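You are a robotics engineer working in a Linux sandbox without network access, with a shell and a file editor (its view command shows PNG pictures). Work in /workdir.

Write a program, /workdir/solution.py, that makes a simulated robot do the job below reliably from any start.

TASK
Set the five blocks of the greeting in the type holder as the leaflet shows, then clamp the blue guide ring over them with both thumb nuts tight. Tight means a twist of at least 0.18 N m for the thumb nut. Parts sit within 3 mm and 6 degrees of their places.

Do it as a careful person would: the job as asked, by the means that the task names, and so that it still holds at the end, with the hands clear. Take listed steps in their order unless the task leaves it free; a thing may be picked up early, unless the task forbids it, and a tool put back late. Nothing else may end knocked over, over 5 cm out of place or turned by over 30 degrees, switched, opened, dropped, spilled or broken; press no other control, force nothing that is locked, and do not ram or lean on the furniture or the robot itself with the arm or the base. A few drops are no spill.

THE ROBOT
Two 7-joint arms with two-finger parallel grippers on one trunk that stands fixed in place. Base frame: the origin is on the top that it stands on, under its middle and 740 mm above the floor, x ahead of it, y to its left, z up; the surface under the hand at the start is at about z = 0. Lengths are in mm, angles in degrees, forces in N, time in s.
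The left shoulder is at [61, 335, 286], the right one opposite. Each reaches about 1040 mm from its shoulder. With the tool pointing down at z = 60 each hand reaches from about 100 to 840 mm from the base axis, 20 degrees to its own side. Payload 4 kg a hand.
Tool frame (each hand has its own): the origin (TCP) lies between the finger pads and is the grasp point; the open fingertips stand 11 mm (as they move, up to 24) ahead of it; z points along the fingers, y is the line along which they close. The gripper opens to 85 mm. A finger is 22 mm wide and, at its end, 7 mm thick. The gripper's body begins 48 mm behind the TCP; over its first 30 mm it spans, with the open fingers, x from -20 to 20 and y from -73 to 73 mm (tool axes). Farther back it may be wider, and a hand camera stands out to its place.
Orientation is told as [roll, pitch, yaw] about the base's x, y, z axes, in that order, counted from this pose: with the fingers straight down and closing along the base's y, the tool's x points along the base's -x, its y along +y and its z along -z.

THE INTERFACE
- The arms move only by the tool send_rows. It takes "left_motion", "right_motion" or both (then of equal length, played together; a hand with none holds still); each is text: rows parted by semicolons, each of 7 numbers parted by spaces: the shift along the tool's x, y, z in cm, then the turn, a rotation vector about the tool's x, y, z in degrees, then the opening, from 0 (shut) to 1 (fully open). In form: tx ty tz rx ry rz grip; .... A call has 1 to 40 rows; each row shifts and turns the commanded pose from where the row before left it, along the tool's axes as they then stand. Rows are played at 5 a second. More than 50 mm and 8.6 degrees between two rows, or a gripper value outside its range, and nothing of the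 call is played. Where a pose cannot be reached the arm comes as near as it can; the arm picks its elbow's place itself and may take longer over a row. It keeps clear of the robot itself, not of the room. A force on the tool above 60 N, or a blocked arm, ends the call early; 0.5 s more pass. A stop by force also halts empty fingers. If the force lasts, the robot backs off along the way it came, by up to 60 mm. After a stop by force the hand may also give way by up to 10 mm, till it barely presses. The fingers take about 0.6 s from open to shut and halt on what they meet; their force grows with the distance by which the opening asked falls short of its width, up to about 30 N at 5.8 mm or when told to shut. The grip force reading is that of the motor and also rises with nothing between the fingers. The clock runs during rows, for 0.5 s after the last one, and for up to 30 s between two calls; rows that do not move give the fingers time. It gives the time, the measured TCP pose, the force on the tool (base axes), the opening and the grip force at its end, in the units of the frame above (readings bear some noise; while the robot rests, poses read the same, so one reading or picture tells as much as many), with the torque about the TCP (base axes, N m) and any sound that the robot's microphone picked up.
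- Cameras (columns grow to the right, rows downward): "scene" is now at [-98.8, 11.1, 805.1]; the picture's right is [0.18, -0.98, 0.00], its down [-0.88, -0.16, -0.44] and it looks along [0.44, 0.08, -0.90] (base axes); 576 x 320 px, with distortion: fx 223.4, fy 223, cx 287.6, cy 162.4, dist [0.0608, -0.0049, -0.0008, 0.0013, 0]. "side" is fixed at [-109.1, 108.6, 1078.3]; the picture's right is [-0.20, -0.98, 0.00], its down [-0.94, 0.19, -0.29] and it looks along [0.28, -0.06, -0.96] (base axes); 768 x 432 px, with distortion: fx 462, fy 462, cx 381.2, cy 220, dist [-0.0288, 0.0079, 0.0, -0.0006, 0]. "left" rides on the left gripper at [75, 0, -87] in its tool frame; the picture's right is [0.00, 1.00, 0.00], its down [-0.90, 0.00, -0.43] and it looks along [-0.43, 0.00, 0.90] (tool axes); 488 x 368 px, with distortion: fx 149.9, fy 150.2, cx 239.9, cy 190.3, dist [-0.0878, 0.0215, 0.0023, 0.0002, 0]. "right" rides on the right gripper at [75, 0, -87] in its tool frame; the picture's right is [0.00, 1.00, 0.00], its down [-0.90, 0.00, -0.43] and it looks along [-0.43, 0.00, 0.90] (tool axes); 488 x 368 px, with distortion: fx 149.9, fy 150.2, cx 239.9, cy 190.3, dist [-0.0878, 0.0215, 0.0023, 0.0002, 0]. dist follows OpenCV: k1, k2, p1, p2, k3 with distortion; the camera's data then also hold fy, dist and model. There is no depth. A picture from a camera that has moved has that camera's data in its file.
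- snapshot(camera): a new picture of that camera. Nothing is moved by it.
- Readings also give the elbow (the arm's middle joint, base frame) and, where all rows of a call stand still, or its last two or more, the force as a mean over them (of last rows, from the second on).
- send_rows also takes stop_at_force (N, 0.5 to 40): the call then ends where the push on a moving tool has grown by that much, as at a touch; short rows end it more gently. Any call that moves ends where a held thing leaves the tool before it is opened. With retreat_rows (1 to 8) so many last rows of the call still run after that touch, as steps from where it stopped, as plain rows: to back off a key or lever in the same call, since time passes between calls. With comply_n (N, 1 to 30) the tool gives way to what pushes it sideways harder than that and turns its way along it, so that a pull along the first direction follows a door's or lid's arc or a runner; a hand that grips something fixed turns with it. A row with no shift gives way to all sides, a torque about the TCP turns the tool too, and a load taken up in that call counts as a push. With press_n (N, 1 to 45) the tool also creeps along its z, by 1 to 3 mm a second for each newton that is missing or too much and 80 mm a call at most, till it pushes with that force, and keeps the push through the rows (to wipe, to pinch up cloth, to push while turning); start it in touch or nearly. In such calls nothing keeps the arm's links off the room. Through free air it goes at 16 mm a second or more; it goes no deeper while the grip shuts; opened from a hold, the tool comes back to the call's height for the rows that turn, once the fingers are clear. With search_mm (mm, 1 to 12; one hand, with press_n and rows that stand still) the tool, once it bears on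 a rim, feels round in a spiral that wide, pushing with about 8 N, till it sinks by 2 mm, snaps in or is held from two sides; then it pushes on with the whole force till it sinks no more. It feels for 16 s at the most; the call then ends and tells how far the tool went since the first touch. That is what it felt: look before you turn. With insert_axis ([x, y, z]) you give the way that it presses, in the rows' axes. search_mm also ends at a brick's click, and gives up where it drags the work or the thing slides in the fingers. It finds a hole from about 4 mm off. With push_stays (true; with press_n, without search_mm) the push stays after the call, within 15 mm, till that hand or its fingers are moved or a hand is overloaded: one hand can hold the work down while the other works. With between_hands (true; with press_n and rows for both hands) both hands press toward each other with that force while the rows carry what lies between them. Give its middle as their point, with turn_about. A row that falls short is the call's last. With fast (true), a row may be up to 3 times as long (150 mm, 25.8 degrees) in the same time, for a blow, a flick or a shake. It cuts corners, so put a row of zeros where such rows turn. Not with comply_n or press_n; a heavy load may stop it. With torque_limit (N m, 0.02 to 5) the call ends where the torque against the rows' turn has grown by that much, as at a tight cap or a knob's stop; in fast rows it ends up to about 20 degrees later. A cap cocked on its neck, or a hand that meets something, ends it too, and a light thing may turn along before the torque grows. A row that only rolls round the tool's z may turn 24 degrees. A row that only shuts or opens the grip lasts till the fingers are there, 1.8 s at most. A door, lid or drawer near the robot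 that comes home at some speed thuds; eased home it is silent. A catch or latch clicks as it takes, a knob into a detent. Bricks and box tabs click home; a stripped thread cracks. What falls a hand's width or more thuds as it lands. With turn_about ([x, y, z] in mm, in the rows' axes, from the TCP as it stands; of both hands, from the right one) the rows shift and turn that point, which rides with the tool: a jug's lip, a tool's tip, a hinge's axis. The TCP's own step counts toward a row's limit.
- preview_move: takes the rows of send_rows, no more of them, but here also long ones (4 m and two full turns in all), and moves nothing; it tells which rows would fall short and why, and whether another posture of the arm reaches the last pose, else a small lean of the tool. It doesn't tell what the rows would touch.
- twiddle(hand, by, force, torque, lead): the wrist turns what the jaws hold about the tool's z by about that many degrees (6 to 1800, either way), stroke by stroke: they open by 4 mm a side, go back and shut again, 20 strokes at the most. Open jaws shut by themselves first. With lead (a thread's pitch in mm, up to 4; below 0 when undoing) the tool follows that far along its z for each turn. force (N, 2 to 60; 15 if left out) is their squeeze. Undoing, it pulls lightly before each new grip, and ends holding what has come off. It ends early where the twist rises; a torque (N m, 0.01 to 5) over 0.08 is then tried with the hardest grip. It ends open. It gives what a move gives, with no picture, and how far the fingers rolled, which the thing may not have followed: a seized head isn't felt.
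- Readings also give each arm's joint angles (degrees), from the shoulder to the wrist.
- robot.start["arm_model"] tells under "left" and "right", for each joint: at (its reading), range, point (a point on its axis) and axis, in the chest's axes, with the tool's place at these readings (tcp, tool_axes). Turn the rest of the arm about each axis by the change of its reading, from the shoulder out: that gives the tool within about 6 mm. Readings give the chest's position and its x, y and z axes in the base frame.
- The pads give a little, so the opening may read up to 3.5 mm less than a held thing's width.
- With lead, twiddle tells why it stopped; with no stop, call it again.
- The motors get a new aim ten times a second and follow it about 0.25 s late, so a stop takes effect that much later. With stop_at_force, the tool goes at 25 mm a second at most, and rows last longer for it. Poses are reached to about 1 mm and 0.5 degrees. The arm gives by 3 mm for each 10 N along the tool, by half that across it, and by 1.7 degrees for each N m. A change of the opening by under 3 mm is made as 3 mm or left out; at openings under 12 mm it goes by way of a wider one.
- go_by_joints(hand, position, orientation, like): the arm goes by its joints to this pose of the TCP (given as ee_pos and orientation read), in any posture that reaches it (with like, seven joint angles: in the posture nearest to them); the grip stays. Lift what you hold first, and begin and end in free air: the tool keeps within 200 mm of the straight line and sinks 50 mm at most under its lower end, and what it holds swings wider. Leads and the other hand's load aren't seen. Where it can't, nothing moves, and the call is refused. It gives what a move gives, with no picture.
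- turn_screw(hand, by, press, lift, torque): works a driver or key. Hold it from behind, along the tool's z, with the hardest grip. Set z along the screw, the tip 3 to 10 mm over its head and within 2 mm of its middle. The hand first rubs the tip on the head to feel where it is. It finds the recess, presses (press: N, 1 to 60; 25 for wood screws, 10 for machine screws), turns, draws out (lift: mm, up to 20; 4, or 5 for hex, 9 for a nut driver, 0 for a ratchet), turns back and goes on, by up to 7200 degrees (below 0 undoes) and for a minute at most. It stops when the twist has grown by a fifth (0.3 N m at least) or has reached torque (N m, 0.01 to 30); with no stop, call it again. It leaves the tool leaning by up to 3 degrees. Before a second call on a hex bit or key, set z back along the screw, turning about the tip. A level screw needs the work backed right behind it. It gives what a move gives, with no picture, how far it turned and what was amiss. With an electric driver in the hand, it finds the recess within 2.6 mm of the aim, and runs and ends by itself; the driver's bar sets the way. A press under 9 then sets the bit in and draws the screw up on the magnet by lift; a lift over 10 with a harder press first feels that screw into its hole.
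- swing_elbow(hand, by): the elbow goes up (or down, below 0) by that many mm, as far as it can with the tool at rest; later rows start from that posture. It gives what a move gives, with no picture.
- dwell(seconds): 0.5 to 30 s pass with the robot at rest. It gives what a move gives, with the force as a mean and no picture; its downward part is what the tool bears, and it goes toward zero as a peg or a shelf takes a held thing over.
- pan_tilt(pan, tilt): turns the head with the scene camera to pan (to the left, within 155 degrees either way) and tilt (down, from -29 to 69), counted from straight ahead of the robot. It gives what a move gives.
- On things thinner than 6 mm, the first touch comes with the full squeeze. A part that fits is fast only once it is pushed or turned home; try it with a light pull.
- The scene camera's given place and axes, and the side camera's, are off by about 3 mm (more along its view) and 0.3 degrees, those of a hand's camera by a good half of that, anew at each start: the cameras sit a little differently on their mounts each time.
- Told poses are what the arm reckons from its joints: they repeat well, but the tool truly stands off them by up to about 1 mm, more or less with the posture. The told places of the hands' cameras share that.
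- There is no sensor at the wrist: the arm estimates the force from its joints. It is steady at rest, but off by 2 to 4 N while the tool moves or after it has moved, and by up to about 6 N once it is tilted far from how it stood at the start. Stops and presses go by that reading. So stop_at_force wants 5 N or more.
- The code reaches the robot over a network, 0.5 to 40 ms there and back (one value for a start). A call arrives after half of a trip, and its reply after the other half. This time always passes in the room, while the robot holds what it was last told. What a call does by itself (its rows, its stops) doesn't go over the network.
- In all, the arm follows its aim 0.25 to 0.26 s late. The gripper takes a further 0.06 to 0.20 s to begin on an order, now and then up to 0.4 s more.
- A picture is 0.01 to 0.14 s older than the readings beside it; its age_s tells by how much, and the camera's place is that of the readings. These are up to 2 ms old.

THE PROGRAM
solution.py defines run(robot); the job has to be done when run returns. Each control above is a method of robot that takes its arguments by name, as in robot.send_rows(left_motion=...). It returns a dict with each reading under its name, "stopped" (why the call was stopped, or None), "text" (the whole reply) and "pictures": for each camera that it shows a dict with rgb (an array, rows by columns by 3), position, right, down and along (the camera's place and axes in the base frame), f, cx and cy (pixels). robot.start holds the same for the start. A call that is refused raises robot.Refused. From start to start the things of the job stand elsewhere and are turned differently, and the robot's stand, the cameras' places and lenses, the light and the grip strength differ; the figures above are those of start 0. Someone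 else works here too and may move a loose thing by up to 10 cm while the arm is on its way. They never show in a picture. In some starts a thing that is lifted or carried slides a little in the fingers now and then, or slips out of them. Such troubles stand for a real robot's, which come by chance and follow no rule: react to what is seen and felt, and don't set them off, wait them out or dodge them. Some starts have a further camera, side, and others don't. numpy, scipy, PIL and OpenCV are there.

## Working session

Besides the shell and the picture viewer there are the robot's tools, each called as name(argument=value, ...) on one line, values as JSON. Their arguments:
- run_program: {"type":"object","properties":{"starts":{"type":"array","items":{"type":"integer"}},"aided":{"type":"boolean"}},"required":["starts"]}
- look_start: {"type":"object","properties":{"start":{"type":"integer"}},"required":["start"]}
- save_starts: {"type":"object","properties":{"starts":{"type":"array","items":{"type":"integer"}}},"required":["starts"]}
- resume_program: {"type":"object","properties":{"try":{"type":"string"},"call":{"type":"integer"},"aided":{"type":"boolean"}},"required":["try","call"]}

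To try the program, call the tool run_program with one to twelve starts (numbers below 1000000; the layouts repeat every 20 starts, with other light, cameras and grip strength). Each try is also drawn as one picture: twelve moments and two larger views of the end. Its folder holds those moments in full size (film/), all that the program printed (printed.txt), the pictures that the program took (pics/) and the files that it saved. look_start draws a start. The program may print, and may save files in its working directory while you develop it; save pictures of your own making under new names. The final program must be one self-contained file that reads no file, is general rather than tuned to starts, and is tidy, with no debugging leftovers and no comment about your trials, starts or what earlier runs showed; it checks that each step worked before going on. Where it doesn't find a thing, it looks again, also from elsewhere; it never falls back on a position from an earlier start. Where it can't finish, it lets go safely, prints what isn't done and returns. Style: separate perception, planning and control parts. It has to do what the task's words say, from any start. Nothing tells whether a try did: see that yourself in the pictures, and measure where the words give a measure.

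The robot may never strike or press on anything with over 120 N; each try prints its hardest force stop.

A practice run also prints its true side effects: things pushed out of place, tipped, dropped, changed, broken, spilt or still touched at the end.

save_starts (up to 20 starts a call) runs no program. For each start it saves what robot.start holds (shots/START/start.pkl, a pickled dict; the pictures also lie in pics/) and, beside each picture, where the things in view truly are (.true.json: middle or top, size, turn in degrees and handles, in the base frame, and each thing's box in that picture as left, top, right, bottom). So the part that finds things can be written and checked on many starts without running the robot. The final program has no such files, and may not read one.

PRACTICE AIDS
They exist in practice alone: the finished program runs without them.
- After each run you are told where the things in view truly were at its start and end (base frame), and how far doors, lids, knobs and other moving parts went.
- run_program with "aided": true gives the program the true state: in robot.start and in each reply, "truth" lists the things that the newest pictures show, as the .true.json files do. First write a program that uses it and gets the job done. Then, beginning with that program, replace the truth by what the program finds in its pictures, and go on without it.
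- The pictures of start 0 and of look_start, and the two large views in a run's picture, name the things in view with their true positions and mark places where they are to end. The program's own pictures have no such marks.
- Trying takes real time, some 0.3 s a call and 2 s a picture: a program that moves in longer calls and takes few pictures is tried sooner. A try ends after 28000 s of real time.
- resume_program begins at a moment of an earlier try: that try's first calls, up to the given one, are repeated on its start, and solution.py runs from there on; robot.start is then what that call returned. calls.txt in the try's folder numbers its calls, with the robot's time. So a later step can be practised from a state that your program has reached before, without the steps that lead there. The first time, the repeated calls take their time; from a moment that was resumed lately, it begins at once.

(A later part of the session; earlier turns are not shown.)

```bash
cd /workdir; cat src/f_plan.py; cat dev/dbg.py; cat dev/sum.sh; cat dev/tw.py; cat dev/mkresume.py
```

```text
# ======================================================================================
# Planning: where a hand can be
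# ======================================================================================

UPPER_ARM, FOREARM = 420.8, 314.3
WRIST_LIMIT = 152.0         # of the wrist's turn; beyond it the arm has to swing its elbow out
LEAST_SLANT = 9.0           # of the upper arm; where it stands upright, the shoulder may turn over
HANDY_RADIUS = 460.0        # from an arm's foot, where it has the most freedom
TURNING_RADIUS = 490.0      # from there on the hand can lean far to both sides
SAFE_HEIGHT = 54.0          # everything on the table is lower than this
ARM_GAP = 45.0              # between a parked hand and the arm that works

TABLE = Solid(Pose((0, 0, -100)), (3000, 3000, 100), margin=1.0)
ROBOT_SOLIDS = [Solid.rod((0, 0, 0), (0, 0, 60), 47), Solid(Pose((0, 0, 80)), (42, 22, 25), margin=2.5),
                Solid.rod((-5, 0, 100), (-120, 0, 700), 22), Solid.rod((-130, 0, 700), (-130, 0, 950), 120),
                *(Solid.rod((*axis, 0), (*axis, SHOULDER_Z + 55), 52, 6.0) for axis in ARM_AXIS.values())]


def room_solids(leaflet):
    """The leaflet, the wall behind it, and the parts of the robot that stand still."""
    half, top = LEAFLET_WIDTH / 2 + 8, LEAFLET_HEIGHT * np.array([0, LEAFLET_LEAN, 1])
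    slope = Pose(top / 2, turn((-np.degrees(np.arctan(LEAFLET_LEAN)), 0, 0)))
    return ROBOT_SOLIDS + [
        Solid(leaflet @ slope @ Pose((0, 35, 0)), (half, 35, np.linalg.norm(top) / 2), margin=7.0),
        Solid(leaflet @ Pose((0, (top[1] + LEAFLET_DEPTH) / 2, top[2] / 2)), (half, (LEAFLET_DEPTH - top[1]) / 2, top[2] / 2), margin=10.0),
        Solid(leaflet @ Pose((0, LEAFLET_DEPTH + 1000, 0)), (3000, 1000, 3000), margin=15.0)]


def solids(world, but=(), margin=2.5):
    return [TABLE] + room_solids(world.leaflet) + [s for t in world.things if t not in but for s in thing_solids(t, margin)]


@lru_cache(maxsize=None)
def hand_balls(opening):
    """Balls (x, y, z, radius) in the tool's frame that fill the hand."""
    half, tip = opening / 2, finger_reach(opening)
    finger = [(x, half + 3.5, tip - back, 3.5) for x in (-7.5, 0, 7.5) for back in (3.5, 11, 19, 27, 35)]
    finger += [(x, half + out, tip - back, 3.5) for x in (-7, 0, 7) for out, back in ((9, 9), (9, 16), (10.5, 23), (13, 30))]
    for x in (-7, 7):
        finger += [(x, half + 18, tip - 48, 12), (x, 35 + 0.3 * opening, -52, 13), (x, 45 + 0.18 * opening, -72 - 0.15 * opening, 14)]
    finger += [(0, 15, -68, 22), (60, 25, -152, 30)]
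    body = [(0, 0, z, 44) for z in (-110, -150, -190, -230, -270, -310)] + [(82, 0, -100, 21), (52, 0, -113, 14)]
    return np.array(finger + [(x, -y, z, r) for x, y, z, r in finger] + body, float)


def outline_points(kind):
    """Points on the outside of a thing, in its own frame."""
    if kind == "ring":
        rim = [RING_OUTER * heading(a) for a in range(0, 360, 20)]
        tabs = [(s * x, y, 0) for s in (1, -1) for x in (52, 63, TAB_END) for y in (-TAB_WIDTH / 2, 0, TAB_WIDTH / 2)]
        return np.array(rim + tabs) - UP * RING_THICK
    if kind == "holder":
        return Edges.rectangle(*PLATE, 7.0, BRIGHT, 0.0, 8.0).points
    return np.vstack([corners(kind) * [x, 1, 1] for x in (1.0, 0.5, 0.0)])


class Posture:
    """How an arm stands with its elbow up, for each of some tool poses."""

    def __init__(self, side, poses):
        self.axes = np.array([pose.R for pose in poses])
        self.wrists = np.array([pose.p for pose in poses]) - WRIST_TO_TCP * self.axes[..., 2]
        shoulder = np.r_[ARM_AXIS[side], SHOULDER_Z]
        way = self.wrists - shoulder
        self.stretch, self.radius = np.linalg.norm(way, axis=1), np.hypot(way[:, 0], way[:, 1]) + 1e-9
        self.outward = way * SIDEWAYS / self.radius[:, None]
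        spread = np.arccos(np.clip((UPPER_ARM ** 2 + self.stretch ** 2 - FOREARM ** 2) / (2 * UPPER_ARM * self.stretch), -1, 1))
        slant = np.arctan2(self.radius, way[:, 2]) - spread
        self.elbows = shoulder + UPPER_ARM * (self.outward * np.sin(slant)[:, None] + np.outer(np.cos(slant), UP))
        self.slant = np.degrees(slant)

    @cached_property
    def wrist_angles(self):
        """The last three joints, as the right arm counts them: the forearm's roll, the wrist's bend and the wrist's turn."""
        def angle(a, b, axis):
            return np.degrees(np.arctan2((np.cross(a, b) * axis).sum(1), (a * b).sum(1)))

        forearm, along = (self.wrists - self.elbows) / FOREARM, self.axes[..., 2]
        hinge = np.cross(forearm, along)
        bend = np.degrees(np.arccos(np.clip((forearm * along).sum(1), -1, 1)))
        return angle(np.cross(UP, self.outward), hinge, -forearm), bend, angle(hinge, -self.axes[..., 1], -along)

    def is_possible(self, spare=0.0, least_slant=LEAST_SLANT):
        roll, bend, _ = self.wrist_angles
        return bool(np.all((self.stretch > 246 + spare) & (self.stretch < 724 - spare) & (self.radius > 150) & (self.slant > least_slant)
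                           & (bend > 8) & (bend < 112) & (np.abs(roll) < 110)))


def arm_solids(side, tool, elbow):
    wrist = tool((0, 0, -WRIST_TO_TCP))
    return [Solid.rod((*ARM_AXIS[side], SHOULDER_Z), elbow, 60), Solid.rod(elbow, wrist, 55), Solid.rod(wrist, tool((0, 0, 25)), 85)]


def clearances(side, poses, opening, obstacles, load=None):
    """For each pose and solid, the room between the solid and the hand, the forearm and the points of a load."""
    balls = hand_balls(round(opening))
    if load is not None:
        balls = np.vstack([balls, np.c_[load, np.ones(len(load))]])
    arm = Posture(side, poses)
    points = np.concatenate([[pose(balls[:, :3]) for pose in poses], np.stack([arm.elbows, (arm.elbows + arm.wrists) / 2], 1)], 1)
    radii = np.r_[balls[:, 3], 58.0, 45.0]
    return np.array([(solid.distance(points) - radii).min(1) for solid in obstacles]).T


def polar(side, pose):
    """A tool pose as the wrist's radius and azimuth about the arm's foot, the tool's height, the wrist's turn and the lean.
    The turn is about the last joint's angle: zero with the camera on the side away from the foot."""
    yaw, lean = pose.yaw_and_lean()
    way = (pose.p - WRIST_TO_TCP * pose.R[:, 2])[:2] - ARM_AXIS[side]
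    return np.array([np.hypot(*way), bearing(way), pose.p[2], wrap(yaw + 180.0 - bearing(way)), lean[0], lean[1]])


def from_polar(side, radius, azimuth, z, wrist, *lean):
    pose = Pose.tool((*ARM_AXIS[side], z), wrist + azimuth - 180.0, (*lean, 0.0))
    return pose.shifted(radius * heading(azimuth) + WRIST_TO_TCP * pose.R[:, 2] * SIDEWAYS)


def strain(side, pose):
    """How awkward a pose is for the arm; infinite if it is out of reach."""
    arm = Posture(side, [pose])
    wrist, stretch = abs(arm.wrist_angles[2][0]), arm.stretch[0]
    if wrist > WRIST_LIMIT or not arm.is_possible(4.0) or abs(polar(side, pose)[3] - arm.wrist_angles[2][0]) > 90:
        return np.inf
    return (wrist / WRIST_LIMIT) ** 4 + 0.2 * wrist / WRIST_LIMIT + max(0.0, 280 - stretch, stretch - 680) / 60


def way_out(tool):
    """The steepest way up on which the fingers keep their distance from a thing between them, for 1 mm of height."""
    way = UP - tool.R[2, 1] * tool.R[:, 1]
    return way / way[2]


def can_lower(side, pose, opening, obstacles, height=45.0):
    """Whether the hand can come straight down into this pose."""
    poses = [pose.shifted(way_out(pose) * height * share) for share in (0.0, 0.2, 0.5, 1.0)]
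    return all(Posture(side, part).is_possible() and clearances(side, part, opening, obstacles).min() > 0 for part in (poses[:1], poses[1:]))


def lowest_point(pose, opening, load=None):
    balls = hand_balls(round(opening))
    lowest = (pose(balls[:, :3])[:, 2] - balls[:, 3]).min()
    return lowest if load is None else min(lowest, pose(load)[:, 2].min())


def raised(pose, opening, height, load=None, way=UP):
    """The pose, moved up or down till the lowest point of the hand and its load is at this height."""
    return pose.shifted(way * (height - lowest_point(pose, opening, load)))


# ======================================================================================
# Planning: ways from pose to pose
# ======================================================================================

def leg_size(a, b):
    """The number of rows that a leg between two polar places takes at full speed."""
    d = b - a
    tilt = np.hypot(d[4], d[5])
    length = np.linalg.norm([d[0], d[2], np.radians(d[1]) * max(a[0], b[0])]) + np.radians(tilt) * WRIST_TO_TCP
    return max(length / 44.0, (abs(d[1] + d[3]) + tilt) / 8.0, abs(d[1]) / 6.0, abs(d[3]) / 9.0)


def eased(size):
    """Shares of a leg, one for each row, that begin and end slowly."""
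    count = int(np.ceil(size)) + 3
    speeds = np.minimum(np.minimum(np.arange(1, count + 1), np.arange(count, 0, -1)) / 3.0, 1.0)
    return np.cumsum(speeds) / speeds.sum()


def routes(side, start, wrist, goal, opening, obstacles, load=None):
    """Lists of poses that lead from start to goal clear of the obstacles, the shortest first."""
    a, b = polar(side, start), polar(side, goal)
    a[3] = wrist
    at_ends = clearances(side, [start, goal], opening, obstacles, load)
    if at_ends[1].min() < -2.0:
        return
    needed = np.minimum(at_ends.min(0) - 1.0, 7.0)
    least_slant = min(LEAST_SLANT, *Posture(side, [start, goal]).slant) - 1.0
    tried = []
    for lift in (0.0, 25.0, 60.0, 130.0, 250.0):
        level = min(a[2], b[2]) + lift
        first, last = (np.r_[end[:2], max(end[2], level), end[3:]] for end in (a, b))
        tried.append((lift, [a, first, last, b]))
        for radius in (a[0], b[0], 290.0, 380.0, 480.0, 600.0):
            tried.append((lift, [a, first, np.r_[radius, first[1:]], np.r_[radius, last[1:]], last, b]))
            for shares in ((0, 0), (0.5, 0.5), (1, 1), (0, 1), (1, 0)):
                via = np.r_[radius, first[1:3] + (last - first)[1:3] * shares]
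                tried.append((lift, [a, first, np.r_[via, a[3:]], np.r_[via, b[3:]], last, b]))
    legs = [(lift, [(p, q) for p, q in zip(stops, stops[1:]) if np.abs(q - p).max() > 0.01]) for lift, stops in tried]
    seen = set()
    for _, way in sorted(legs, key=lambda w: w[0] / 8 + sum(leg_size(*leg) + 2 for leg in w[1])):
        key = np.round(way).tobytes()
        if key in seen:
            continue
        seen.add(key)
        probes = [from_polar(side, *(p + s * (q - p))) for p, q in way for s in np.linspace(0, 1, int(3 * leg_size(p, q)) + 3)[1:]]
        if not probes:
            yield [goal]
        elif Posture(side, probes).is_possible(-6.0, least_slant) and np.all(clearances(side, probes, opening, obstacles, load) > needed):
            yield [from_polar(side, *(p + s * (q - p))) for p, q in way for s in eased(leg_size(p, q) * (1.0 if load is None else 1.5))]


def parking_poses(side, start, wrist, world, obstacles, claimed=()):
    """Poses high up, the farthest from the head's view of the work first; at last also such with little room.
    They keep away from the solids that the other arm has claimed."""
    sight = np.linspace(0.4, 1.0, 4)[:, None] * world.leaflet((0, -200, 0))

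    def pose_at(azimuth, turned):
        return from_polar(side, 385.0, azimuth, 470.0, turned, 0.0, 0.0)

    def cost(azimuth):
        return 0.5 * abs(azimuth - polar(side, start)[1]) - min(620.0, *(apart(pose_at(azimuth, 0.0).p, point) for point in sight))

    for room, azimuth in itertools.product((45.0, 15.0), sorted(np.arange(-100.0, 101.0, 8.0), key=cost)):
        poses = (pose_at(azimuth, turned) for turned in sorted(np.arange(-120.0, 121.0, 30.0), key=lambda turned: abs(turned - wrist)))
        needed = [room] * len(obstacles) + [ARM_GAP + 5.0] * len(claimed)
        yield from itertools.islice((pose for pose in poses if np.all(clearances(side, [pose], FULL_OPENING, [*obstacles, *claimed]) > needed)), 1)


def viewpoints(side, start, wrist, point, world, wanted=None, aside=30.0):
    """Poses from which the hand's camera has a close view of a point, the handiest first. `wanted` is the
    wrist's turn, and `aside` how far the camera is to stand off the plumb line through the point."""
    azimuth = bearing(point[:2] - ARM_AXIS[side])
    options = []
    for turned, off, lean, lift in itertools.product(np.arange(-135.0, 136.0, 22.5), (85.0, 65.0, 40.0, 5.0, -35.0), (0, 15, -15, 30, -30), (0, 40, 90)):
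        pose = Pose.tool(point * SIDEWAYS, turned + azimuth - 180.0, lean * heading(azimuth + 90))
        pose = raised(pose @ Pose((off - CAMERA_AT[0], 0, -SAFE_HEIGHT)), FULL_OPENING, SAFE_HEIGHT + lift)
        slant = abs(off - aside) / 40 + abs(lean) / 12 + lift / 25
        fancy = abs(turned - wrist) / 120 if wanted is None else abs(turned - wanted) / 12
        options.append((slant + fancy + apart(pose.p, start.p) / 400 + (abs(turned) / WRIST_LIMIT) ** 4, pose))
    obstacles = solids(world)
    for _, pose in sorted(options, key=lambda o: o[0]):
        sight = np.linspace(pose(CAMERA_AT), point, 12)[:8]
        if strain(side, pose) < np.inf and clearances(side, [pose], FULL_OPENING, obstacles).min() > 6 \
                and all(solid.distance(sight).min() > 35 for solid in ROBOT_SOLIDS):
            yield pose




import pickle, time
np.set_printoptions(suppress=True, linewidth=200, precision=2)
QUIET = []
LOG = {'n': 0, 'calls': 0, 'truth': None, 't0': time.time(), 'robot': None}
def note(*a):
    if not QUIET: print('   [%d]' % LOG['calls'], *a)
def show(a, tag=''):
    r = a.reply; e = a.aim.step_to(a.pose)
    print('%-8s' % tag, a.pose.p.round(1), 'err', e.round(1), 'F', r[a.side+'_wrist_force'], 'w', a.opening, 'q', r[a.side+'_joint angles'], (a.stopped or '')[:90], r['t'])
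def packed(v):
    d = dict(v.__dict__); d['rgb'] = d['rgb'].astype(np.float16); d.pop('masks', None)
    for k in ('told', 'camera', 'tool'):
        if d[k] is not None: d[k] = (d[k].p, d[k].R)
    return d
def keep(v, name):
    pickle.dump(packed(v), open(name+'.pkl', 'wb')); return v
def load(name):
    d = pickle.load(open(name, 'rb')); v = View.__new__(View); d['rgb'] = balanced(d['rgb'].astype(np.float32))
    for k in ('told', 'camera', 'tool'):
        if d[k] is not None: d[k] = Pose(*d[k])
    d.setdefault('blind', np.zeros(d['rgb'].shape[:2], np.uint8))
    v.__dict__.update(d); return v
def log_view(v):
    v.truth = LOG['truth']
    keep(v, 'v%03d' % LOG['calls']); note('view', v.tool.p.round() if v.tool else '')
def true(r, name):
    t = [t for t in r['truth'] if t['name'].startswith({'a': 'shortest', 'nut': 'thumb', 'ring': 'guide', 'holder': 'type h', 'rest': 'ring rest'}.get(name, name))]
    return [Pose.level(x['centre'], x['yaw']) for x in t]
def ps(P): return '%s yaw %.2f tilt %.2f' % (P.p.round(2), P.yaw, P.tilt)
def report(world):
    note('leaflet', ps(world.leaflet))
    for t in world.things: note('thing', t.kind, ps(t.pose), t.view is not None, round(t.sureness, 2))
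def flat(o):
    if isinstance(o, Pose): return ('Pose', o.p, o.R)
    if isinstance(o, View): return ('View',)
    if isinstance(o, (Thing, World, Arm, Load, Grasp, Cell, Job)): return ('obj', type(o).__name__, {k: flat(v) for k, v in o.__dict__.items() if k not in ('robot', 'reply', 'troubles')})
    if isinstance(o, list): return [flat(v) for v in o]
    if isinstance(o, dict): return {k: flat(v) for k, v in o.items()}
    return o
def unflat(o, robot):
    if isinstance(o, tuple) and o and isinstance(o[0], str):
        if o[0] == 'Pose': return Pose(*o[1:])
        if o[0] == 'View': return View.__new__(View)
        if o[0] == 'obj':
            x = globals()[o[1]].__new__(globals()[o[1]]); x.__dict__.update({k: unflat(v, robot) for k, v in o[2].items()})
            if o[1] in ('Arm', 'Cell'): x.robot = robot
            if o[1] == 'Job': x.troubles = (Setback, robot.Refused)
            return x
    if isinstance(o, list): return [unflat(v, robot) for v in o]
    if isinstance(o, dict): return {k: unflat(v, robot) for k, v in o.items()}
    return o
def checkpoint(job):
    pickle.dump(flat(job), open('cp%03d.pkl' % LOG['calls'], 'wb')); print('== checkpoint', LOG['calls'], job.to_do[:1], 'real %.0f' % (time.time()-LOG['t0']))
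class Counted:
    def __init__(self, robot): self.robot = robot; self.start = robot.start; self.Refused = robot.Refused
    def __getattr__(self, name):
        f = getattr(self.robot, name)
        def call(**k):
            LOG['calls'] += 1
            r = f(**k)
            if r.get('stopped') and "row's line" not in r['stopped']: note('STOP', r['stopped'][:200])
            if name == 'snapshot' and r.get('truth'): LOG['truth'] = r['truth']
            for line in r.get('text', '').split('\n'):
                if any(w in line.lower() for w in ('sound', 'heard', 'thud', 'crack', 'click')): note('SOUND', line[:200])
            for key in r:
                if 'sound' in key or 'hear' in key or 'micro' in key: note('SOUND', key, r[key])
            return r
        return call
plain_run = run
def run(robot):
    plain_run(Counted(robot))
def peek(arm, tag=''):
    v = arm.snapshot(); log_view(v); note('peek', tag, arm.opening, arm.reply[arm.side + '_wrist_force'])
#!/bin/bash
for d in runs/$1*; do echo "=== $d"; grep -E "Trying|STOP|SOUND|move |peck|holes|displaced|pressed|no way|mount|wedge|preview|one:|found|hint|sits|Error|Traceback|While" $d/printed.txt | grep -v "torque asked" | cut -c1-${2:-130} ; done
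import re,glob,sys
for d in sorted(glob.glob('runs/0[12]*')):
    if d[5:8] < sys.argv[1]: continue
    try: lines=open(d+'/printed.txt').read().split('\n')
    except: continue
    seq=[];stop=''
    for l in lines:
        if 'STOP' in l: stop=l
        m=re.search(r"\[(\d+)\] twiddle .*?\] ([\d.]+) [\d.]+ \['fingers rolled: (-?[\d.]+)', 'strokes: (\d+)",l)
        if m:
            s=''
            if '[%s]'%m[1] in stop:
                s='T' if 'torque asked' in stop else '<'+stop.split('STOP')[1].strip()[:60]+'>'
            seq.append('%d/%s%s'%(float(m[3]),m[4],s))
        if 'pressed' in l and seq:
            print(d[5:],' '.join(seq)); seq=[]
    if seq: print(d[5:],' '.join(seq),'...')
# mkresume.py RUN CALL [exp.py] : builds solution.py that goes on from a checkpoint
import sys,glob,base64,subprocess,zlib
d=sorted(glob.glob('runs/%s*'%sys.argv[1]))[0]; n=int(sys.argv[2])
cp=max(int(f[-7:-4]) if f[-8]=='p' else int(f[-8:-4]) for f in glob.glob(d+'/cp*.pkl') if int(f.split('/cp')[1][:-4])<=n)
data=base64.b64encode(zlib.compress(open(f'{d}/cp{cp:03d}.pkl','rb').read())).decode()
extra=open(sys.argv[3]).read() if len(sys.argv)>3 else 'def go_on(job):\n    job.run()\n'
open('dev/_resume.py','w').write(f'''
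import base64, zlib
{extra}
def run(robot):
    LOG['calls'] = {n}
    robot = Counted(robot)
    job = unflat(pickle.loads(zlib.decompress(base64.b64decode("{data}"))), robot)
    for arm in job.cell.arms.values(): arm.read(robot.start)
    go_on(job)
''')
subprocess.run(['./build.sh','dev','dev/_resume.py'],check=True)
print('resume', d.split('/')[-1], n)
```

```bash
cd /workdir; python3 dev/tw.py 020 | cut -c1-260; ls runs | tail -20; cat dev/e52.py
```

```text
021_start14 960/6 900/6 322/4T 1/2T
021_start14 960/6 900/6 320/4T 0/2T
021_start15 940/6 900/6 377/6T 120/2 1/2T
021_start15 940/6 900/6 312/4T 120/4 0/2T
021_start17 950/6 900/6 321/5T 120/5 570/7 114/7T
021_start17 930/6 900/6 333/4T 58/4T
021_start18 920/6 910/6 361/5T 2/2T
021_start18 920/6 900/6 334/4T 1/2T
022_start19 890/6 900/6 373/6T 52/2T
022_start19 900/6 900/6 373/5T 120/2 2/2T
022_start21 920/6 900/6 720/7 473/7T 120/2 203/4T
022_start21 930/6 900/6 428/6 313/10T 21/2T
022_start22 950/6 900/6 322/4T 1/2T
022_start22 940/6 900/6 322/4T 31/2T
022_start23 910/6 900/6 373/5T 1/2T
022_start23 920/6 900/6 361/5T 0/2T
022_start24 950/6 900/6 322/4T 1/2T
022_start24 940/6 900/6 322/4T 2/2T
022_start25 930/6 900/6 322/4T 1/2T
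022_start25 940/6 900/6 322/4T 1/2T
022_start29 910/6 900/6 373/6T 28/2T
022_start29 900/6 900/6 428/6 61/3T 1/2T
022_start6 940/6 900/6 331/4T 2/2T
022_start6 930/6 900/6 322/4T 2/2T
029_start15 940/6 900/6 378/7T 120/6 73/3T
029_start15 940/6 900/6 312/4T 2/2T
029_start2 950/6 900/6 321/4T 57/4T
029_start2 930/6 900/6 322/4T 31/2T
029_start21 920/6 900/6 705/6 727/7 2/2T 30/2T
029_start21 930/6 910/6 425/5T 67/3T
029_start24 950/6 900/6 322/4T 60/3T
029_start24 940/6 900/6 322/4T 57/4T
029_start25 930/6 900/6 420/6 2/5<the arm has no room for the strokes> 2/5<the arm has no room for the strokes> 2/5<the arm has no room for the strokes> 2/5<the arm has no room for the strokes> 2/5<the arm has no room for the strokes> ...
029_start3 920/6 900/6 361/5T 1/2T
029_start3 910/6 900/6 373/5T 57/4T
029_start4 950/6 900/6 720/7 172/5T 16/2T
029_start4 940/6 900/6 608/7 274/6<the grip shut on nothing> 1/1<the grip shut on nothing> 0/0<the jaws are shut, and hold nothing> 0/0<the jaws are shut, and hold nothing> 0/0<the jaws are shut, and hold nothing>
029_start4 0/0<the jaws are shut, and hold nothing> ...
029_start9 910/6 900/6 333/4T 1/2T
029_start9 900/6 900/6 373/5T 1/2T
027_start15
027_start2
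027_start21
027_start24
027_start25
027_start3
027_start5
027_start9
028_start3
029_start15
029_start2
029_start21
029_start24
029_start25
029_start3
029_start4
029_start9
030_start4
031_start25
032_start25
def state(arm, tag):
    r = arm.robot.snapshot(camera='scene'); r2 = arm.robot.snapshot(camera=arm.side)
    tr = {t['name'] + str(np.round(np.array(t['centre'][:2]) / 50)): t for t in r['truth'] + r2['truth']}.values()
    print(tag, 'tool', arm.pose.p.round(1), round(arm.pose.yaw, 1), 'w', arm.opening, 'F', arm.reply[arm.side + '_wrist_force'], 'q', arm.joints.round(), 'el', arm.elbow.round(),
          [(t['centre'], t['yaw']) for t in tr if 'holder' in t['name'] or 'nut' in t['name'] and apart(t['centre'], arm.pose.p) < 25])
def txt(r): return [l for l in r['text'].split('\n') if not l.startswith(('left_', 'right_', 'chest', 'head'))]
def tw(arm, **k):
    arm.read(arm.robot.twiddle(hand=arm.side, lead=1.0, **k)); arm.aim, arm.asked_opening = arm.pose, arm.opening
    print('TW', k, txt(arm.reply)); state(arm, '   ')
def rows(arm, text):
    try:
        print('PREVIEW', text, txt(arm.robot.preview_move(**{arm.side + '_motion': text})))
        arm.read(arm.robot.send_rows(**{arm.side + '_motion': text})); print('ROWS', txt(arm.reply)); state(arm, '   ')
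    except Exception as e: print('REFUSED', e)
def go_on(job):
    arm = job.cell.arms[job.main]; arm.load = None; arm.aim, arm.asked_opening = arm.pose, arm.opening
    state(arm, 'start ' + arm.side); print(job.cell.arms[other(arm.side)].pose.p, job.cell.arms[other(arm.side)].elbow)
    print(txt(arm.reply))
    rows(arm, '0 0 0 0 0 0 0.46;0 0 0 0 0 0 0.46')
    rows(arm, '0 0 -0.4 0 0 0 0.46;0 0 -0.4 0 0 0 0.46;0 0 -0.4 0 0 0 0.46;0 0 -1 0 0 0 0.46')
    rows(arm, '0 0 0 0 0 -8 0.46;0 0 0 0 0 -8 0.46;0 0 0 0 0 -8 0.46;0 0 0 0 0 -8 0.46')
    rows(arm, '0 0 -0.4 0 0 0 0.46;0 0 -0.4 0 0 0 0.46')
    arm.read(arm.robot.swing_elbow(hand=arm.side, by=100.0)); print('SWING', txt(arm.reply)); state(arm, '   ')
    rows(arm, '0 0 -0.4 0 0 0 0.46;0 0 -0.4 0 0 0 0.46')
```

```bash
cd /workdir; cat src/g_grasp.py; cat src/d_stray.py
```

```text
# ======================================================================================
# Planning: grasps
# ======================================================================================

LEANS = (0.0, 12.0, -12.0, 24.0, -24.0, 36.0, -36.0)
STEEPEST_LEAN, CAMERA_LEAN = 62.0, 50.0     # the second is toward the side of the camera, which would meet the table
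TOP_GRIP = 4.7              # the fingers are thin over this length, and thicker behind it
FINGER_HALF = 11.0


@dataclass
class Grasp:
    tool: Pose              # in the frame of the thing
    width: float
    opening: float          # on the way to the thing
    release: float          # on the way from it
    effort: float
    up: tuple = (0.0, 0.0, 1.0)     # the thing's axis that points up when it is set down

    @property
    def turns_left(self):
        """Quarter turns that the thing is from upright when it has been set down."""
        return round(1 - self.up[2])


def grasps_at(tips, yaw, width, lean=0.0, effort=0.0, gaps=(7.0, 3.5)):
    """Grasps that lean about the closing line, with the lower corners of the fingertips at the height of a point."""
    lift = FINGER_HALF * abs(np.sin(np.radians(lean)))
    tool = Pose.tool(tips + UP * lift, yaw) @ Pose(R=turn((0, lean, 0))) @ Pose(-UP * finger_reach(width))
    return [Grasp(tool, width, width + 2 * gap, width + 5.0, effort + abs(lean) / 30 + (gaps[0] - gap) / 8) for gap in gaps]


def ring_grasps(angles, leans):
    """By the wall, so that the ring stays round; and as deep as what it lies on allows."""
    return [grasp for angle, flip, lean, depth in itertools.product(angles, (90, -90), leans, (6.5, 4.9))
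            for grasp in grasps_at(39.1 * heading(angle) - UP * depth, angle + flip, 11.2, lean, abs(wrap(angle - 90, 180)) / 60 + 0.6 * (6.5 - depth), (5.5,))]


def seating_grasps(kind, world):
    """The grasps in which a thing can be put into its seat. Beside a row of blocks only the fingers' thin ends have room."""
    if kind == "ring":
        return ring_grasps((90, 270), LEANS[:5])
    if kind == "nut":
        return [grasp for yaw in range(0, 360, 15) for grasp in grasps_at(UP * (4 - NUT_HEIGHT / 2), yaw, 2 * NUT_RADIUS)]
    if kind == "lovely":
        return [grasp for yaw in (90, 270) for grasp in grasps_at(UP * (BLOCK_HEIGHT / 2 - TOP_GRIP), yaw, BLOCK_LENGTH[kind])]
    narrow = any(world.one(name, placed=True) for name, (_, y) in SLOTS.items() if y != SLOTS[kind][1])
    depths = (TOP_GRIP,) if narrow else (11.0, TOP_GRIP)
    return [grasp for yaw in (0, 180) for depth in depths
            for grasp in grasps_at(UP * (BLOCK_HEIGHT / 2 - depth), yaw, BLOCK_WIDTH, effort=(depths[0] - depth) / 10)]


def carrying_grasps(kind):
    """The grasps in which an upright thing can be set down elsewhere on the table."""
    if kind == "ring":
        return ring_grasps((90, 270, 65, 115, 245, 295, 40, 140, 220, 320), LEANS)
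    if kind == "holder":
        return [grasp for y in (33.7, -33.7) for yaw in (0, 180) for lean in LEANS[:5]
                for grasp in grasps_at(np.array([0, y, POCKET_FLOOR + 1.5]), yaw, 24.4, lean, gaps=(7.5,))]
    tips = UP * (3.0 - half_size(kind)[2])
    if kind == "nut":
        return [grasp for yaw in range(0, 360, 30) for lean in LEANS for grasp in grasps_at(tips, yaw, 2 * NUT_RADIUS, lean)]
    return [grasp for yaw, width in ((0, BLOCK_WIDTH), (90, BLOCK_LENGTH[kind])) for flip in (0, 180) for lean in LEANS
            for up in (4, 15) for grasp in grasps_at(tips + UP * up, yaw + flip, width, lean, yaw / 300 + up / 20)]


def grip_planes(kind, pose):
    """For each line along which a stray block or nut can be gripped: axes with y along it, the width, and points
    between the places that the pads may touch, each for about 10 mm^2."""
    if kind == "nut":
        level = bearing(np.cross(pose.R[2], UP))
        head = np.outer(spaced(NUT_HEAD / 2, 1.0) + (NUT_HEIGHT - NUT_HEAD) / 2, UP)
        if abs(pose.R[2, 2]) > 0.95:
            return [(turn(UP * angle), 2 * NUT_RADIUS, head) for angle in range(0, 360, 30)]
        foot = np.array([5.0 * heading(angle) for angle in range(0, 360, 45)])
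        return [plane for axes in (turn(UP * (level + 90)), turn(UP * (level - 90)))
                for plane in ((axes, 2 * NUT_RADIUS, head), (axes @ turn((90, 0, 0)), NUT_HEIGHT, foot))]
    planes = []
    for axis, sign in FACES:
        closing, across = sign * np.eye(3)[axis], np.eye(3)[axis - 1]
        face = itertools.product(*([0.0] if i == axis else spaced(half, 3.1) for i, half in enumerate(half_size(kind))))
        planes.append((np.c_[np.cross(closing, across), closing, across], 2 * half_size(kind)[axis], np.array(list(face))))
    return planes


def stray_grasps(kind, pose):
    """Grasps from all sides. One that leans to one side and sets the thing down leaning to the other gives it a quarter turn."""
    if kind == "ring":
        return carrying_grasps(kind)
    grasps, random = [], np.random.default_rng(0)
    for (axes, width, contact), angle in itertools.product(grip_planes(kind, pose), range(0, 360, 15)):
        R = axes @ turn((0, angle, 0))
        for up in (*axes.T[::2], *-axes.T[::2]):
            lean_now, lean_then = np.degrees(np.arccos(np.clip([-pose.R[2] @ R[:, 2], -up @ R[:, 2]], -1, 1)))
            half_height = (corners(kind) @ up).max()
            camera_dip = np.degrees(np.arcsin(np.clip(max(-pose.R[2] @ R[:, 0], -up @ R[:, 0]), -1, 1)))
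            if max(lean_now, lean_then) > STEEPEST_LEAN or camera_dip > CAMERA_LEAN or half_height > 20:
                continue
            tips = random.uniform((-1, 0, -1), (1, 0, 1), (400, 3)) * (np.abs(contact @ R).max(0) + [8, 0, 8]) @ R.T
            x, _, z = np.moveaxis((contact - tips[:, None]) @ R, -1, 0)
            area = 10 * np.clip(np.minimum(FINGER_HALF - np.abs(x), -z) / 3, 0, 1).sum(1)
            ends = tips[:, None] + np.outer((FINGER_HALF, -FINGER_HALF), R[:, 0])
            good = (area > 30) & (z.min(1) > -40) & (pose(ends)[..., 2].min(1) > 1.5) & ((ends @ up).min(1) > -half_height - 0.5)
            effort = 4 * (1 - up[2]) + (lean_now + lean_then) / 90 + half_height / 15
            grasps += [Grasp(Pose(tips[i], R) @ Pose(-UP * finger_reach(width)), width, width + 2 * gap, width + 8.0,
                             effort + 60 / area[i] + (6 - gap) / 5, tuple(up)) for i in np.flatnonzero(good)[:16] for gap in (6.0, 3.0)]
    return grasps


def takes(side, pose, grasps, obstacles, shunned=()):
    """(cost, grasp) of the grasps in which a hand can take a thing that lies so, the easiest first.
    Tool poses that have been tried in vain are shunned."""
    for cost, grasp in sorted(((strain(side, pose @ grasp.tool) + grasp.effort, grasp) for grasp in grasps), key=lambda o: o[0]):
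        tool = pose @ grasp.tool
        if cost < np.inf and all(np.linalg.norm(tool.step_to(tried) / [5, 5, 5, 3, 3, 3]) > 4 for tried in shunned) \
                and can_lower(side, tool, grasp.opening, obstacles) and clearances(side, [tool], grasp.width, obstacles).min() > 0:
            yield cost, grasp


# ======================================================================================
# Planning: the moves that bring a thing to its seat
# ======================================================================================

WEDGE = 12.0                # the tilt with which the last block is worked in between the others


@dataclass
class Move:
    side: str
    thing: Thing
    grasp: Grasp
    target: Pose            # of the thing: its seat, or a free spot on the way there
    final: bool = False


def other(side):
    return "left" if side == "right" else "right"


def seats(kind, world):
    """Poses in the holder's frame in which a thing is where it belongs."""
    if kind != "nut":
        return [SEATS[kind]] + ([SEATS[kind] @ HALF_TURN] if kind == "ring" else [])
    taken = [world.holder.pose.inverse()(nut.pose.p)[0] for nut in world.all("nut", placed=True)]
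    studs = [x for x in (STUD_X, -STUD_X) if all(x * other < 0 for other in taken)]
    return [SEATS["ring"] @ Pose.level((x, 0, NUT_HEIGHT / 2), yaw) for x in studs for yaw in range(0, 360, 45)]


def wedged(seat, sign, share=1.0):
    """The last block's pose, tilted so that its foot leads with the edge on the side of that sign."""
    edge = Pose((0, sign * BLOCK_WIDTH / 2, -BLOCK_HEIGHT / 2))
    return seat @ edge @ Pose(R=turn((-sign * share * WEDGE, 0, 0))) @ edge.inverse()


def wedge_sides(side, seat, grasp, obstacles):
    """The sides to which the hand can tilt the last block, the easier first."""
    tools = {sign: wedged(seat.shifted(UP * BLOCK_HEIGHT), sign) @ grasp.tool for sign in (1, -1)}
    return sorted((sign for sign, tool in tools.items() if strain(side, tool) < np.inf and can_lower(side, tool, grasp.width, obstacles, 20.0)),
                  key=lambda sign: strain(side, tools[sign]))


def seat_strain(side, kind, tool):
    """A nut is begun with the wrist in the middle of its range."""
    return strain(side, tool) + (np.inf if kind == "nut" and abs(polar(side, tool)[3]) > 50 else 0.0)


def can_seat(side, kind, seat, grasp, obstacles):
    tool = seat @ grasp.tool
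    if seat_strain(side, kind, tool) == np.inf or not can_lower(side, tool, grasp.release, obstacles):
        return False
    if kind == "nut":
        sweep = [tool @ Pose.level((0, 0, 0), angle) for angle in range(0, 360, 30)]
        return clearances(side, sweep, 40.0, [solid for solid in obstacles if solid not in ROBOT_SOLIDS]).min() > 0
    return kind != "lovely" or bool(wedge_sides(side, seat, grasp, obstacles))


def round_holder(world, but=()):
    """The obstacles to a hand that works in the holder."""
    return solids(world, [t for t in world.things if t.placed or t.kind == "holder" or t in but])


def direct_move(side, thing, pose, world, holder=None):
    """The move that brings a thing from this pose straight into its seat, or None."""
    obstacles, round_it = solids(world, [thing]), round_holder(world, [thing])
    targets = [(holder or world.holder.pose) @ seat for seat in seats(thing.kind, world)]
    options = []
    for cost, grasp in itertools.islice(takes(side, pose, seating_grasps(thing.kind, world), obstacles, world.shunned), 8):
        options += [(cost + seat_strain(side, thing.kind, target @ grasp.tool), grasp, target) for target in targets]
    for cost, grasp, target in sorted(options, key=lambda o: o[0]):
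        if cost < np.inf and can_seat(side, thing.kind, target, grasp, round_it):
            return Move(side, thing, grasp, target, True)
    return None


def is_free(world, kind, pose, obstacles, room):
    points = pose(outline_points(kind))
    return world.on_table(points, 40.0).all() and all(solid.distance(points).min() > room for solid in obstacles if solid is not TABLE)


def free_spots(kind, near, side, world, obstacles):
    """Places on the table that suit an arm and have room all round, the nearest to a point first."""
    size = TAB_END if kind == "ring" else half_size(kind).max()
    spots = table_map(20.0)[ndimage.binary_erosion(world.table)]
    radius = np.linalg.norm(spots[:, :2] - ARM_AXIS[side], axis=1)
    room = np.min([solid.distance(spots + 10 * UP) for solid in obstacles if solid is not TABLE], 0) - size
    cost = np.linalg.norm(spots - near, axis=1) + 3 * np.maximum(np.abs(radius - HANDY_RADIUS) - 160, 0) + 3 * np.maximum(40 - room, 0)
    good = (radius > 260) & (radius < 700) & (room > 15) & world.on_table(spots, 50.0 + size)
    return spots[good][np.argsort(cost[good])]


def lying_poses(kind, up, spot):
    """Poses of a thing that lies on a spot of the table with this axis up, turned every way."""
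    lie = Pose(-UP * (np.vstack(hulls(kind)) @ up).min(), Rotation.align_vectors([UP], [up])[0].as_matrix())
    return [Pose.level(spot, yaw) @ lie for yaw in range(0, 360, 30)]


def can_set_down(side, target, grasp, obstacles):
    """The fingertips may meet the table just before the thing does."""
    tool = target.shifted(2 * UP) @ grasp.tool
    return strain(side, tool) < np.inf and can_lower(side, tool, grasp.release, obstacles)


def drop_off(side, kind, grasp, near, world, but=()):
    """Poses on the table in which a held thing can be set down. One that has to be turned further goes far enough out for that."""
    obstacles = solids(world, but)
    spots = free_spots(kind, near, side, world, obstacles)
    for spot in sorted(spots, key=lambda spot: grasp.turns_left > 0 and apart(spot, ARM_AXIS[side]) < TURNING_RADIUS)[:90:3]:
        targets = sorted(lying_poses(kind, grasp.up, spot), key=lambda target: strain(side, target @ grasp.tool))
        yield from itertools.islice((target for target in targets if can_set_down(side, target, grasp, obstacles)), 4)


def relay_move(side, main, thing, world):
    """A move to a free spot from which the main arm can bring the thing straight into its seat, or None."""
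    obstacles = solids(world, [thing])
    options = list(itertools.islice(takes(side, thing.pose, carrying_grasps(thing.kind), obstacles, world.shunned), 4))
    spots = [spot for spot in free_spots(thing.kind, (thing.pose.p + world.holder.pose.p) / 2, main, world, obstacles)
             if 200 < apart(spot, ARM_AXIS[side]) < 760]
    for spot in spots[:60:2] if options else ():
        pairs = [(cost + strain(side, target @ grasp.tool) + abs(wrap(target.yaw - thing.pose.yaw)) / 400, grasp, target)
                 for cost, grasp in options for target in lying_poses(thing.kind, UP, spot)]
        for _, grasp, target in sorted(pairs, key=lambda o: o[0])[:12]:
            if can_set_down(side, target, grasp, obstacles) and direct_move(main, thing, target, world):
                return Move(side, thing, grasp, target)
    return None


def next_move(main, thing, world):
    return (direct_move(main, thing, thing.pose, world) or relay_move(main, main, thing, world)
            or relay_move(other(main), main, thing, world))


def can_turn(side, kind, pose, turns_left, obstacles):
    """Whether a thing that lies so can be given a quarter turn toward upright on the spot."""
    grasps = sorted((grasp for grasp in stray_grasps(kind, pose) if grasp.turns_left < turns_left), key=lambda grasp: grasp.effort)
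    return any(can_set_down(side, target, grasp, obstacles) for _, grasp in takes(side, pose, grasps[:40], obstacles)
               for target in lying_poses(kind, grasp.up, pose.p * SIDEWAYS))


def stray_move(side, thing, world, margin):
    """A move that puts a stray on a free spot: upright, or so that the next move can turn it toward that. Or None."""
    kind, obstacles = thing.kind, solids(world, [thing])
    for _, grasp in itertools.islice(takes(side, thing.pose, stray_grasps(kind, thing.pose), solids(world, [thing], margin), world.shunned), 60):
        for target in itertools.islice(drop_off(side, kind, grasp, thing.pose.p, world, [thing]), 16):
            if not grasp.turns_left or can_turn(side, kind, target, grasp.turns_left, obstacles):
                return Move(side, thing, grasp, target)
    return None


def urgency(stray):
    """The topmost stray goes first; of the set type, the middle row."""
    return stray.pose(np.vstack(hulls(stray.kind)))[:, 2].max() + (stray.kind == "lovely")


def clearing_move(main, thing, world):
    """The move of a stray by the main arm or the other, with room to spare or else with little."""
    moves = (stray_move(side, thing, world, margin) for margin in (2.5, 0.5) for side in (main, other(main)))
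    return next(filter(None, moves), None)


def is_workable(side, holder, world):
    """Whether an arm can put all that is still to come into a holder that stands so."""
    obstacles = [TABLE] + room_solids(world.leaflet)
    studs = [holder((x, 0, 55.0)) for x in (STUD_X, -STUD_X)]
    if not Posture(side, [Pose.tool(stud, 0.0) for stud in studs]).is_possible(12.0):
        return False
    for kind in dict.fromkeys(world.to_do):
        grasps = seating_grasps(kind, world)
        for _, alike in itertools.groupby(seats(kind, world), key=lambda seat: seat.p[0]):
            if not any(can_seat(side, kind, holder @ seat, grasp, obstacles) for seat in alike for grasp in grasps):
                return False
    return True


def holder_slide(side, main, world):
    """The shortest straight slide of the holder to where the main arm can work in it, or None."""
    holder, obstacles = world.holder, round_holder(world)
    options = list(takes(side, holder.pose, carrying_grasps("holder"), obstacles))
    for distance, turned, direction in itertools.product((15, 30, 45, 65, 90, 120, 160), (0, 20, -20), range(0, 360, 20)) if options else ():
        way = [holder.pose.nudged(share * np.r_[distance * heading(direction), 0, 0, turned]) for share in np.linspace(0.2, 1, 5)]
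        short = way[-1].shifted(-8 * heading(direction))
        if all(is_free(world, "holder", pose, obstacles, 3.0) for pose in way) and is_workable(main, way[-1], world) and is_workable(main, short, world):
            for _, grasp in options:
                if all(strain(side, pose @ grasp.tool) < np.inf and can_lower(side, pose @ grasp.tool, grasp.opening, obstacles) for pose in way):
                    return Move(side, holder, grasp, way[-1])
    return None


def burden(side, holder, world):
    """A rough count of the extra moves that the job takes with this arm as the main one."""
    total = 0.0 if is_workable(side, holder, world) else 3.5
    for thing in world.things:
        if thing.kind in PARTS and not thing.placed and not direct_move(side, thing, thing.pose, world, holder):
            reached = any(takes(side, thing.pose, carrying_grasps(thing.kind), solids(world, [thing])))
            total += (1.0 if reached else 3.0) * (3.0 if thing.kind == "ring" else 1.0)
    return total + abs(apart(holder.p, ARM_AXIS[side]) - HANDY_RADIUS) / 200


# ======================================================================================
# Perception: a thing that has fallen and may lie anyhow, from pictures taken all round it
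# ======================================================================================

STRAY_RANGE = 90.0          # how far from the point that the pictures aim at it is looked for
LARGEST_HEAP = 10000        # pixels; a larger patch of one colour is the floor
QUARTER_TURNS = [(0, 0, 0), (180, 0, 0), (90, 0, 0), (0, 90, 0)]


def box_skin(half, step):
    rows = []
    for axis, sign in FACES:
        points = list(itertools.product(*([sign * h] if i == axis else spaced(h, step) for i, h in enumerate(half))))
        normal = np.eye(3)[axis] * sign * 4 * np.prod(half) / half[axis] / len(points)
        rows += [np.r_[point, normal] for point in points]
    return np.array(rows)


def turned_skin(profile, step):
    """The profile is a list of (radius, height) that has the outside on its left."""
    rows = []
    for a, b in itertools.pairwise(np.array(profile)):
        shares = spaced(0.5, step / np.linalg.norm(b - a)) + 0.5
        for radius, z in a + np.outer(shares, b - a):
            angles = spaced(180.0, np.degrees(step / radius))
            out, up = (b - a)[::-1] * [-1, 1] * 2 * np.pi * radius / len(shares) / len(angles)
            rows += [np.r_[radius * heading(angle) + z * UP, out * heading(angle) + up * UP] for angle in angles]
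    return np.array(rows)


@lru_cache(maxsize=None)
def skin(kind):
    """Points spread over a thing, and their outward normals, each as long as the area that it stands for."""
    if kind == "ring":
        tab = box_skin(np.array([TAB_END - RING_OUTER, TAB_WIDTH, RING_THICK]) / 2, 5.0)
        rows = [tab + [s * (TAB_END + RING_OUTER) / 2, 0, -RING_THICK / 2, 0, 0, 0] for s in (1, -1)]
        profile = [(RING_INNER, -RING_THICK), (RING_INNER, 0), (RING_OUTER, 0), (RING_OUTER, -RING_THICK), (RING_INNER, -RING_THICK)]
        rows = np.vstack(rows + [turned_skin(profile, 5.0)])
    elif kind == "nut":
        top, shoulder = NUT_HEIGHT / 2, NUT_HEIGHT / 2 - NUT_HEAD
        rows = turned_skin([(NUT_BORE, top), (NUT_RADIUS, top), (NUT_RADIUS, shoulder), (NUT_NECK, shoulder), (NUT_NECK, -top), (NUT_BORE, -top)], 2.6)
    else:
        rows = box_skin(half_size(kind), 2.5 + BLOCK_LENGTH[kind] / 60)
    return rows[:, :3], rows[:, 3:]


def colour_of(kind):
    return "blue" if kind == "ring" else "warm"


def thing_hulls(thing, growth=1.0):
    """Point sets whose hulls cover a wooden, brass or blue thing."""
    if thing.kind == "rest":
        return [thing.pose(centre + CORNER_SIGNS * (half + 25 * (growth - 1))) for centre, half in REST_BARS]
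    return [thing.pose(points * growth) for points in hulls(thing.kind)]


class Relief:
    """The height of the known things round a point. They are made a little slimmer, so that a stray may lean on them."""

    def __init__(self, centre, things):
        self.step, line, levels = 1.5, spaced(2 * STRAY_RANGE, 1.5), np.arange(1.0, 70.0)
        self.corner = centre[:2] + line[0]
        grid = np.stack(np.meshgrid(line, line, indexing="ij"), -1) + centre[:2]
        self.heights = np.zeros(grid.shape[:2])
        for solid in (solid for thing in things for solid in thing_solids(thing)):
            near = np.linalg.norm(grid - solid.pose.p[:2], axis=-1) < np.linalg.norm(solid.half) + solid.rounding
            columns = np.pad(grid[near], ((0, 0), (0, 1)))[:, None] + np.outer(levels, UP)
            self.heights[near] = np.maximum(self.heights[near], ((solid.distance(columns) < -0.9) * (levels + 1)).max(1))

    def gap(self, points):
        """How high points are above it."""
        cells = np.clip(np.round((points[..., :2] - self.corner) / self.step).astype(int), 0, len(self.heights) - 1)
        return points[..., 2] - self.heights[cells[..., 0], cells[..., 1]]


class Witness:
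    """What one picture says of a stray: 1 where its colour shows and no known thing explains that, -1 where it doesn't show."""

    def __init__(self, view, kind, things, relief, on_table):
        self.view, colour = view, colour_of(kind)
        rays = view.rays(np.moveaxis(np.indices(view.blind.shape)[::-1], 0, -1))
        slopes = rays / np.minimum(rays[..., 2:], -1e-3)
        floor = np.zeros(view.blind.shape)
        for z in np.arange(1.0, 48.0, 2.0):
            floor[relief.gap(view.camera.p + slopes * (z - view.camera.p[2])) < 0] = z
        alike = [points for t in things if t.kind != "holder" and colour_of(t.kind) == colour for points in thing_hulls(t, 1.06)]
        on_wood = np.where(view.masks["brass"], 0.6, -0.3) if kind == "nut" else 0.0
        patches = ndimage.label(view.masks[colour])[0]
        may_be_part = (np.bincount(patches.ravel())[patches] < LARGEST_HEAP) & on_table(view.camera.p - slopes * view.camera.p[2], 0.0)
        says = np.where(view.masks[colour], np.where(view.shadow(alike), on_wood, may_be_part), -1.0)
        says *= view.sees(view.camera.p + slopes * (15.0 - view.camera.p[2]))
        self.maps = np.dstack([cv2.GaussianBlur(says, (0, 0), 1.0), floor, inkiness(view.rgb)]).astype(np.float32)

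    def at(self, points):
        """For rows of points: what it says of them, whether no known thing hides them, and their inkiness."""
        pixels = self.view.project(points).astype(np.float32)
        says, floor, ink = np.moveaxis(cv2.remap(self.maps, pixels, None, cv2.INTER_LINEAR), -1, 0)
        open_to_it = points[..., 2] > floor - 2.0
        return says * open_to_it, open_to_it, ink


class StraySearch:
    """Finds the pose in which a thing covers most of its unexplained colour and least of any other, while it rests on something."""

    def __init__(self, views, kind, centre, things, on_table):
        self.kind, self.centre = kind, centre
        self.relief = Relief(centre, things)
        self.witnesses = [Witness(view, kind, things, self.relief, on_table) for view in views]
        self.points, self.normals = skin(kind)
        self.section = np.linalg.norm(self.normals, axis=1).sum() / 4
        self.random = np.random.default_rng(0)

    def placed(self, p, R):
        return p[:, None] + self.points @ R.transpose(0, 2, 1)

    def areas(self, p, R):
        """For each pose, witness and point of the skin: the area that it shows, times what the witness says."""
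        points, areas = self.placed(p, R), []
        for witness in self.witnesses:
            sight = np.einsum("ni,nij->nj", witness.view.camera.p - p, R)
            facing = np.maximum(sight / np.linalg.norm(sight, axis=1, keepdims=True) @ self.normals.T, 0)
            areas.append(facing * witness.at(points)[0] / len(self.witnesses))
        return np.stack(areas, 1)

    def rate(self, p, R):
        gap = self.relief.gap(self.placed(p, R)).min(1)
        return self.areas(p, R).sum((1, 2)) / self.section - 0.05 * np.maximum(np.abs(gap - 0.5) - 1.0, 0)

    def rested(self, p, R):
        return p - np.outer(self.relief.gap(self.placed(p, R)).min(1), UP)

    def seeds(self):
        """Points that show the unexplained colour from all sides."""
        points = self.centre * SIDEWAYS + self.random.uniform((-STRAY_RANGE, -STRAY_RANGE, 0), (STRAY_RANGE, STRAY_RANGE, 55), (300, 300, 3))
        says = np.array([witness.at(points)[0] for witness in self.witnesses])
        return points[(says.mean(0) > 0.3) & (says.min(0) > -0.4) & (self.relief.gap(points) > 0)]

    def climb(self, seeds, R, may_tilt):
        """Let many poses improve by ever smaller random steps, and keep ever fewer of them. Gives the best score and pose."""
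        inner = self.random.choice(self.points, len(R)) * (1.0 if self.kind == "ring" else self.random.random((len(R), 1)))
        p = self.rested(self.random.choice(seeds, len(R)) - np.einsum("nij,nj->ni", R, inner), R)
        scores = self.rate(p, R)
        ways = np.r_[1, 1, 1, np.array([may_tilt, may_tilt, 1]) * 70 / np.linalg.norm(self.points, axis=1).max()]
        for size, count in ((6, 120), (4, 60), (3, 30), (2, 16), (1.4, 10), (0.9, 6), (0.5, 3)):
            keep = np.argsort(-scores)[:count]
            p, R, scores = p[keep], R[keep], scores[keep]
            for _ in range(5):
                parents = np.tile(np.arange(count), max(5, 120 // count))
                steps = self.random.normal(size=(len(parents), 6)) * ways * size * (self.random.random((len(parents), 6)) < 0.6)
                new_R = np.vstack([R, Rotation.from_rotvec(steps[:, 3:], degrees=True).as_matrix() @ R[parents]])
                new_p = np.vstack([p, p[parents] + steps[:, :3]])
                new_scores = np.r_[scores, self.rate(new_p[count:], new_R[count:])]
                best = new_scores.reshape(-1, count).argmax(0) * count + np.arange(count)
                p, R, scores = new_p[best], new_R[best], new_scores[best]
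        best = scores.argmax()
        return scores[best], Pose(p[best], R[best])

    def run(self, count=2500):
        """The area that the stray explains and its pose, or None. A pose flat on a face is preferred."""
        seeds = self.seeds()
        if len(seeds) < 12:
            return None
        yaws = Rotation.from_rotvec(np.outer(self.random.uniform(0, 360, count), UP), degrees=True)
        faces = Rotation.from_rotvec(self.random.choice(QUARTER_TURNS[:1] if self.kind == "ring" else QUARTER_TURNS, count), degrees=True)
        tilts = Rotation.from_rotvec(self.random.normal(size=(count, 3)) * (14 if self.kind == "ring" else 40), degrees=True)
        flat_score, flat = self.climb(seeds, (yaws * faces).as_matrix(), False)
        score, pose = self.climb(seeds, (tilts * yaws * faces).as_matrix(), True)
        note("stray", self.kind, len(seeds), "flat %.3f" % flat_score, ps(flat), "free %.3f" % score, ps(pose))  #dbg
        if flat_score > score - 0.025:
            score, pose = flat_score, Pose(self.rested(flat.p[None], flat.R[None])[0], flat.R)
        areas = self.areas(pose.p[None], pose.R[None])
        note("stray purity %.2f" % (areas.sum() / np.abs(areas).sum()))  #dbg
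        if score < 0.15 or areas.sum() < 0.72 * np.abs(areas).sum():
            return None
        return score * self.section, self.print_up(pose) if self.kind in BLOCK_LENGTH else pose

    def print_up(self, pose):
        """Of the poses in which a block takes up the same room, the one that has the print where ink shows, or else out of sight."""
        half = half_size(self.kind)
        middle = np.array([[(x, y, half[2]) for x in spaced(4.0, 1.0) for y in spaced(3.0, 1.0)]])

        def ink_shown(option):
            total = 0.0
            for witness in self.witnesses:
                sight = witness.view.camera.p - option(UP * half[2])
                says, open_to_it, ink = witness.at(option(middle))
                weight = max(option.R[:, 2] @ sight / np.linalg.norm(sight) - 0.2, 0.0)
                total += weight * np.mean(open_to_it * (says > -0.2) * (np.minimum(ink, 0.2) - 0.045))
            note("ink", ps(option), round(total, 3))  #dbg
            return total

        turns = [(0, 0, 0), (0, 180, 0)] + ([(0, 90, 0), (0, -90, 0)] if half[0] == half[2] else [])
        return max((pose @ Pose(R=turn(vector)) for vector in turns), key=ink_shown)
```

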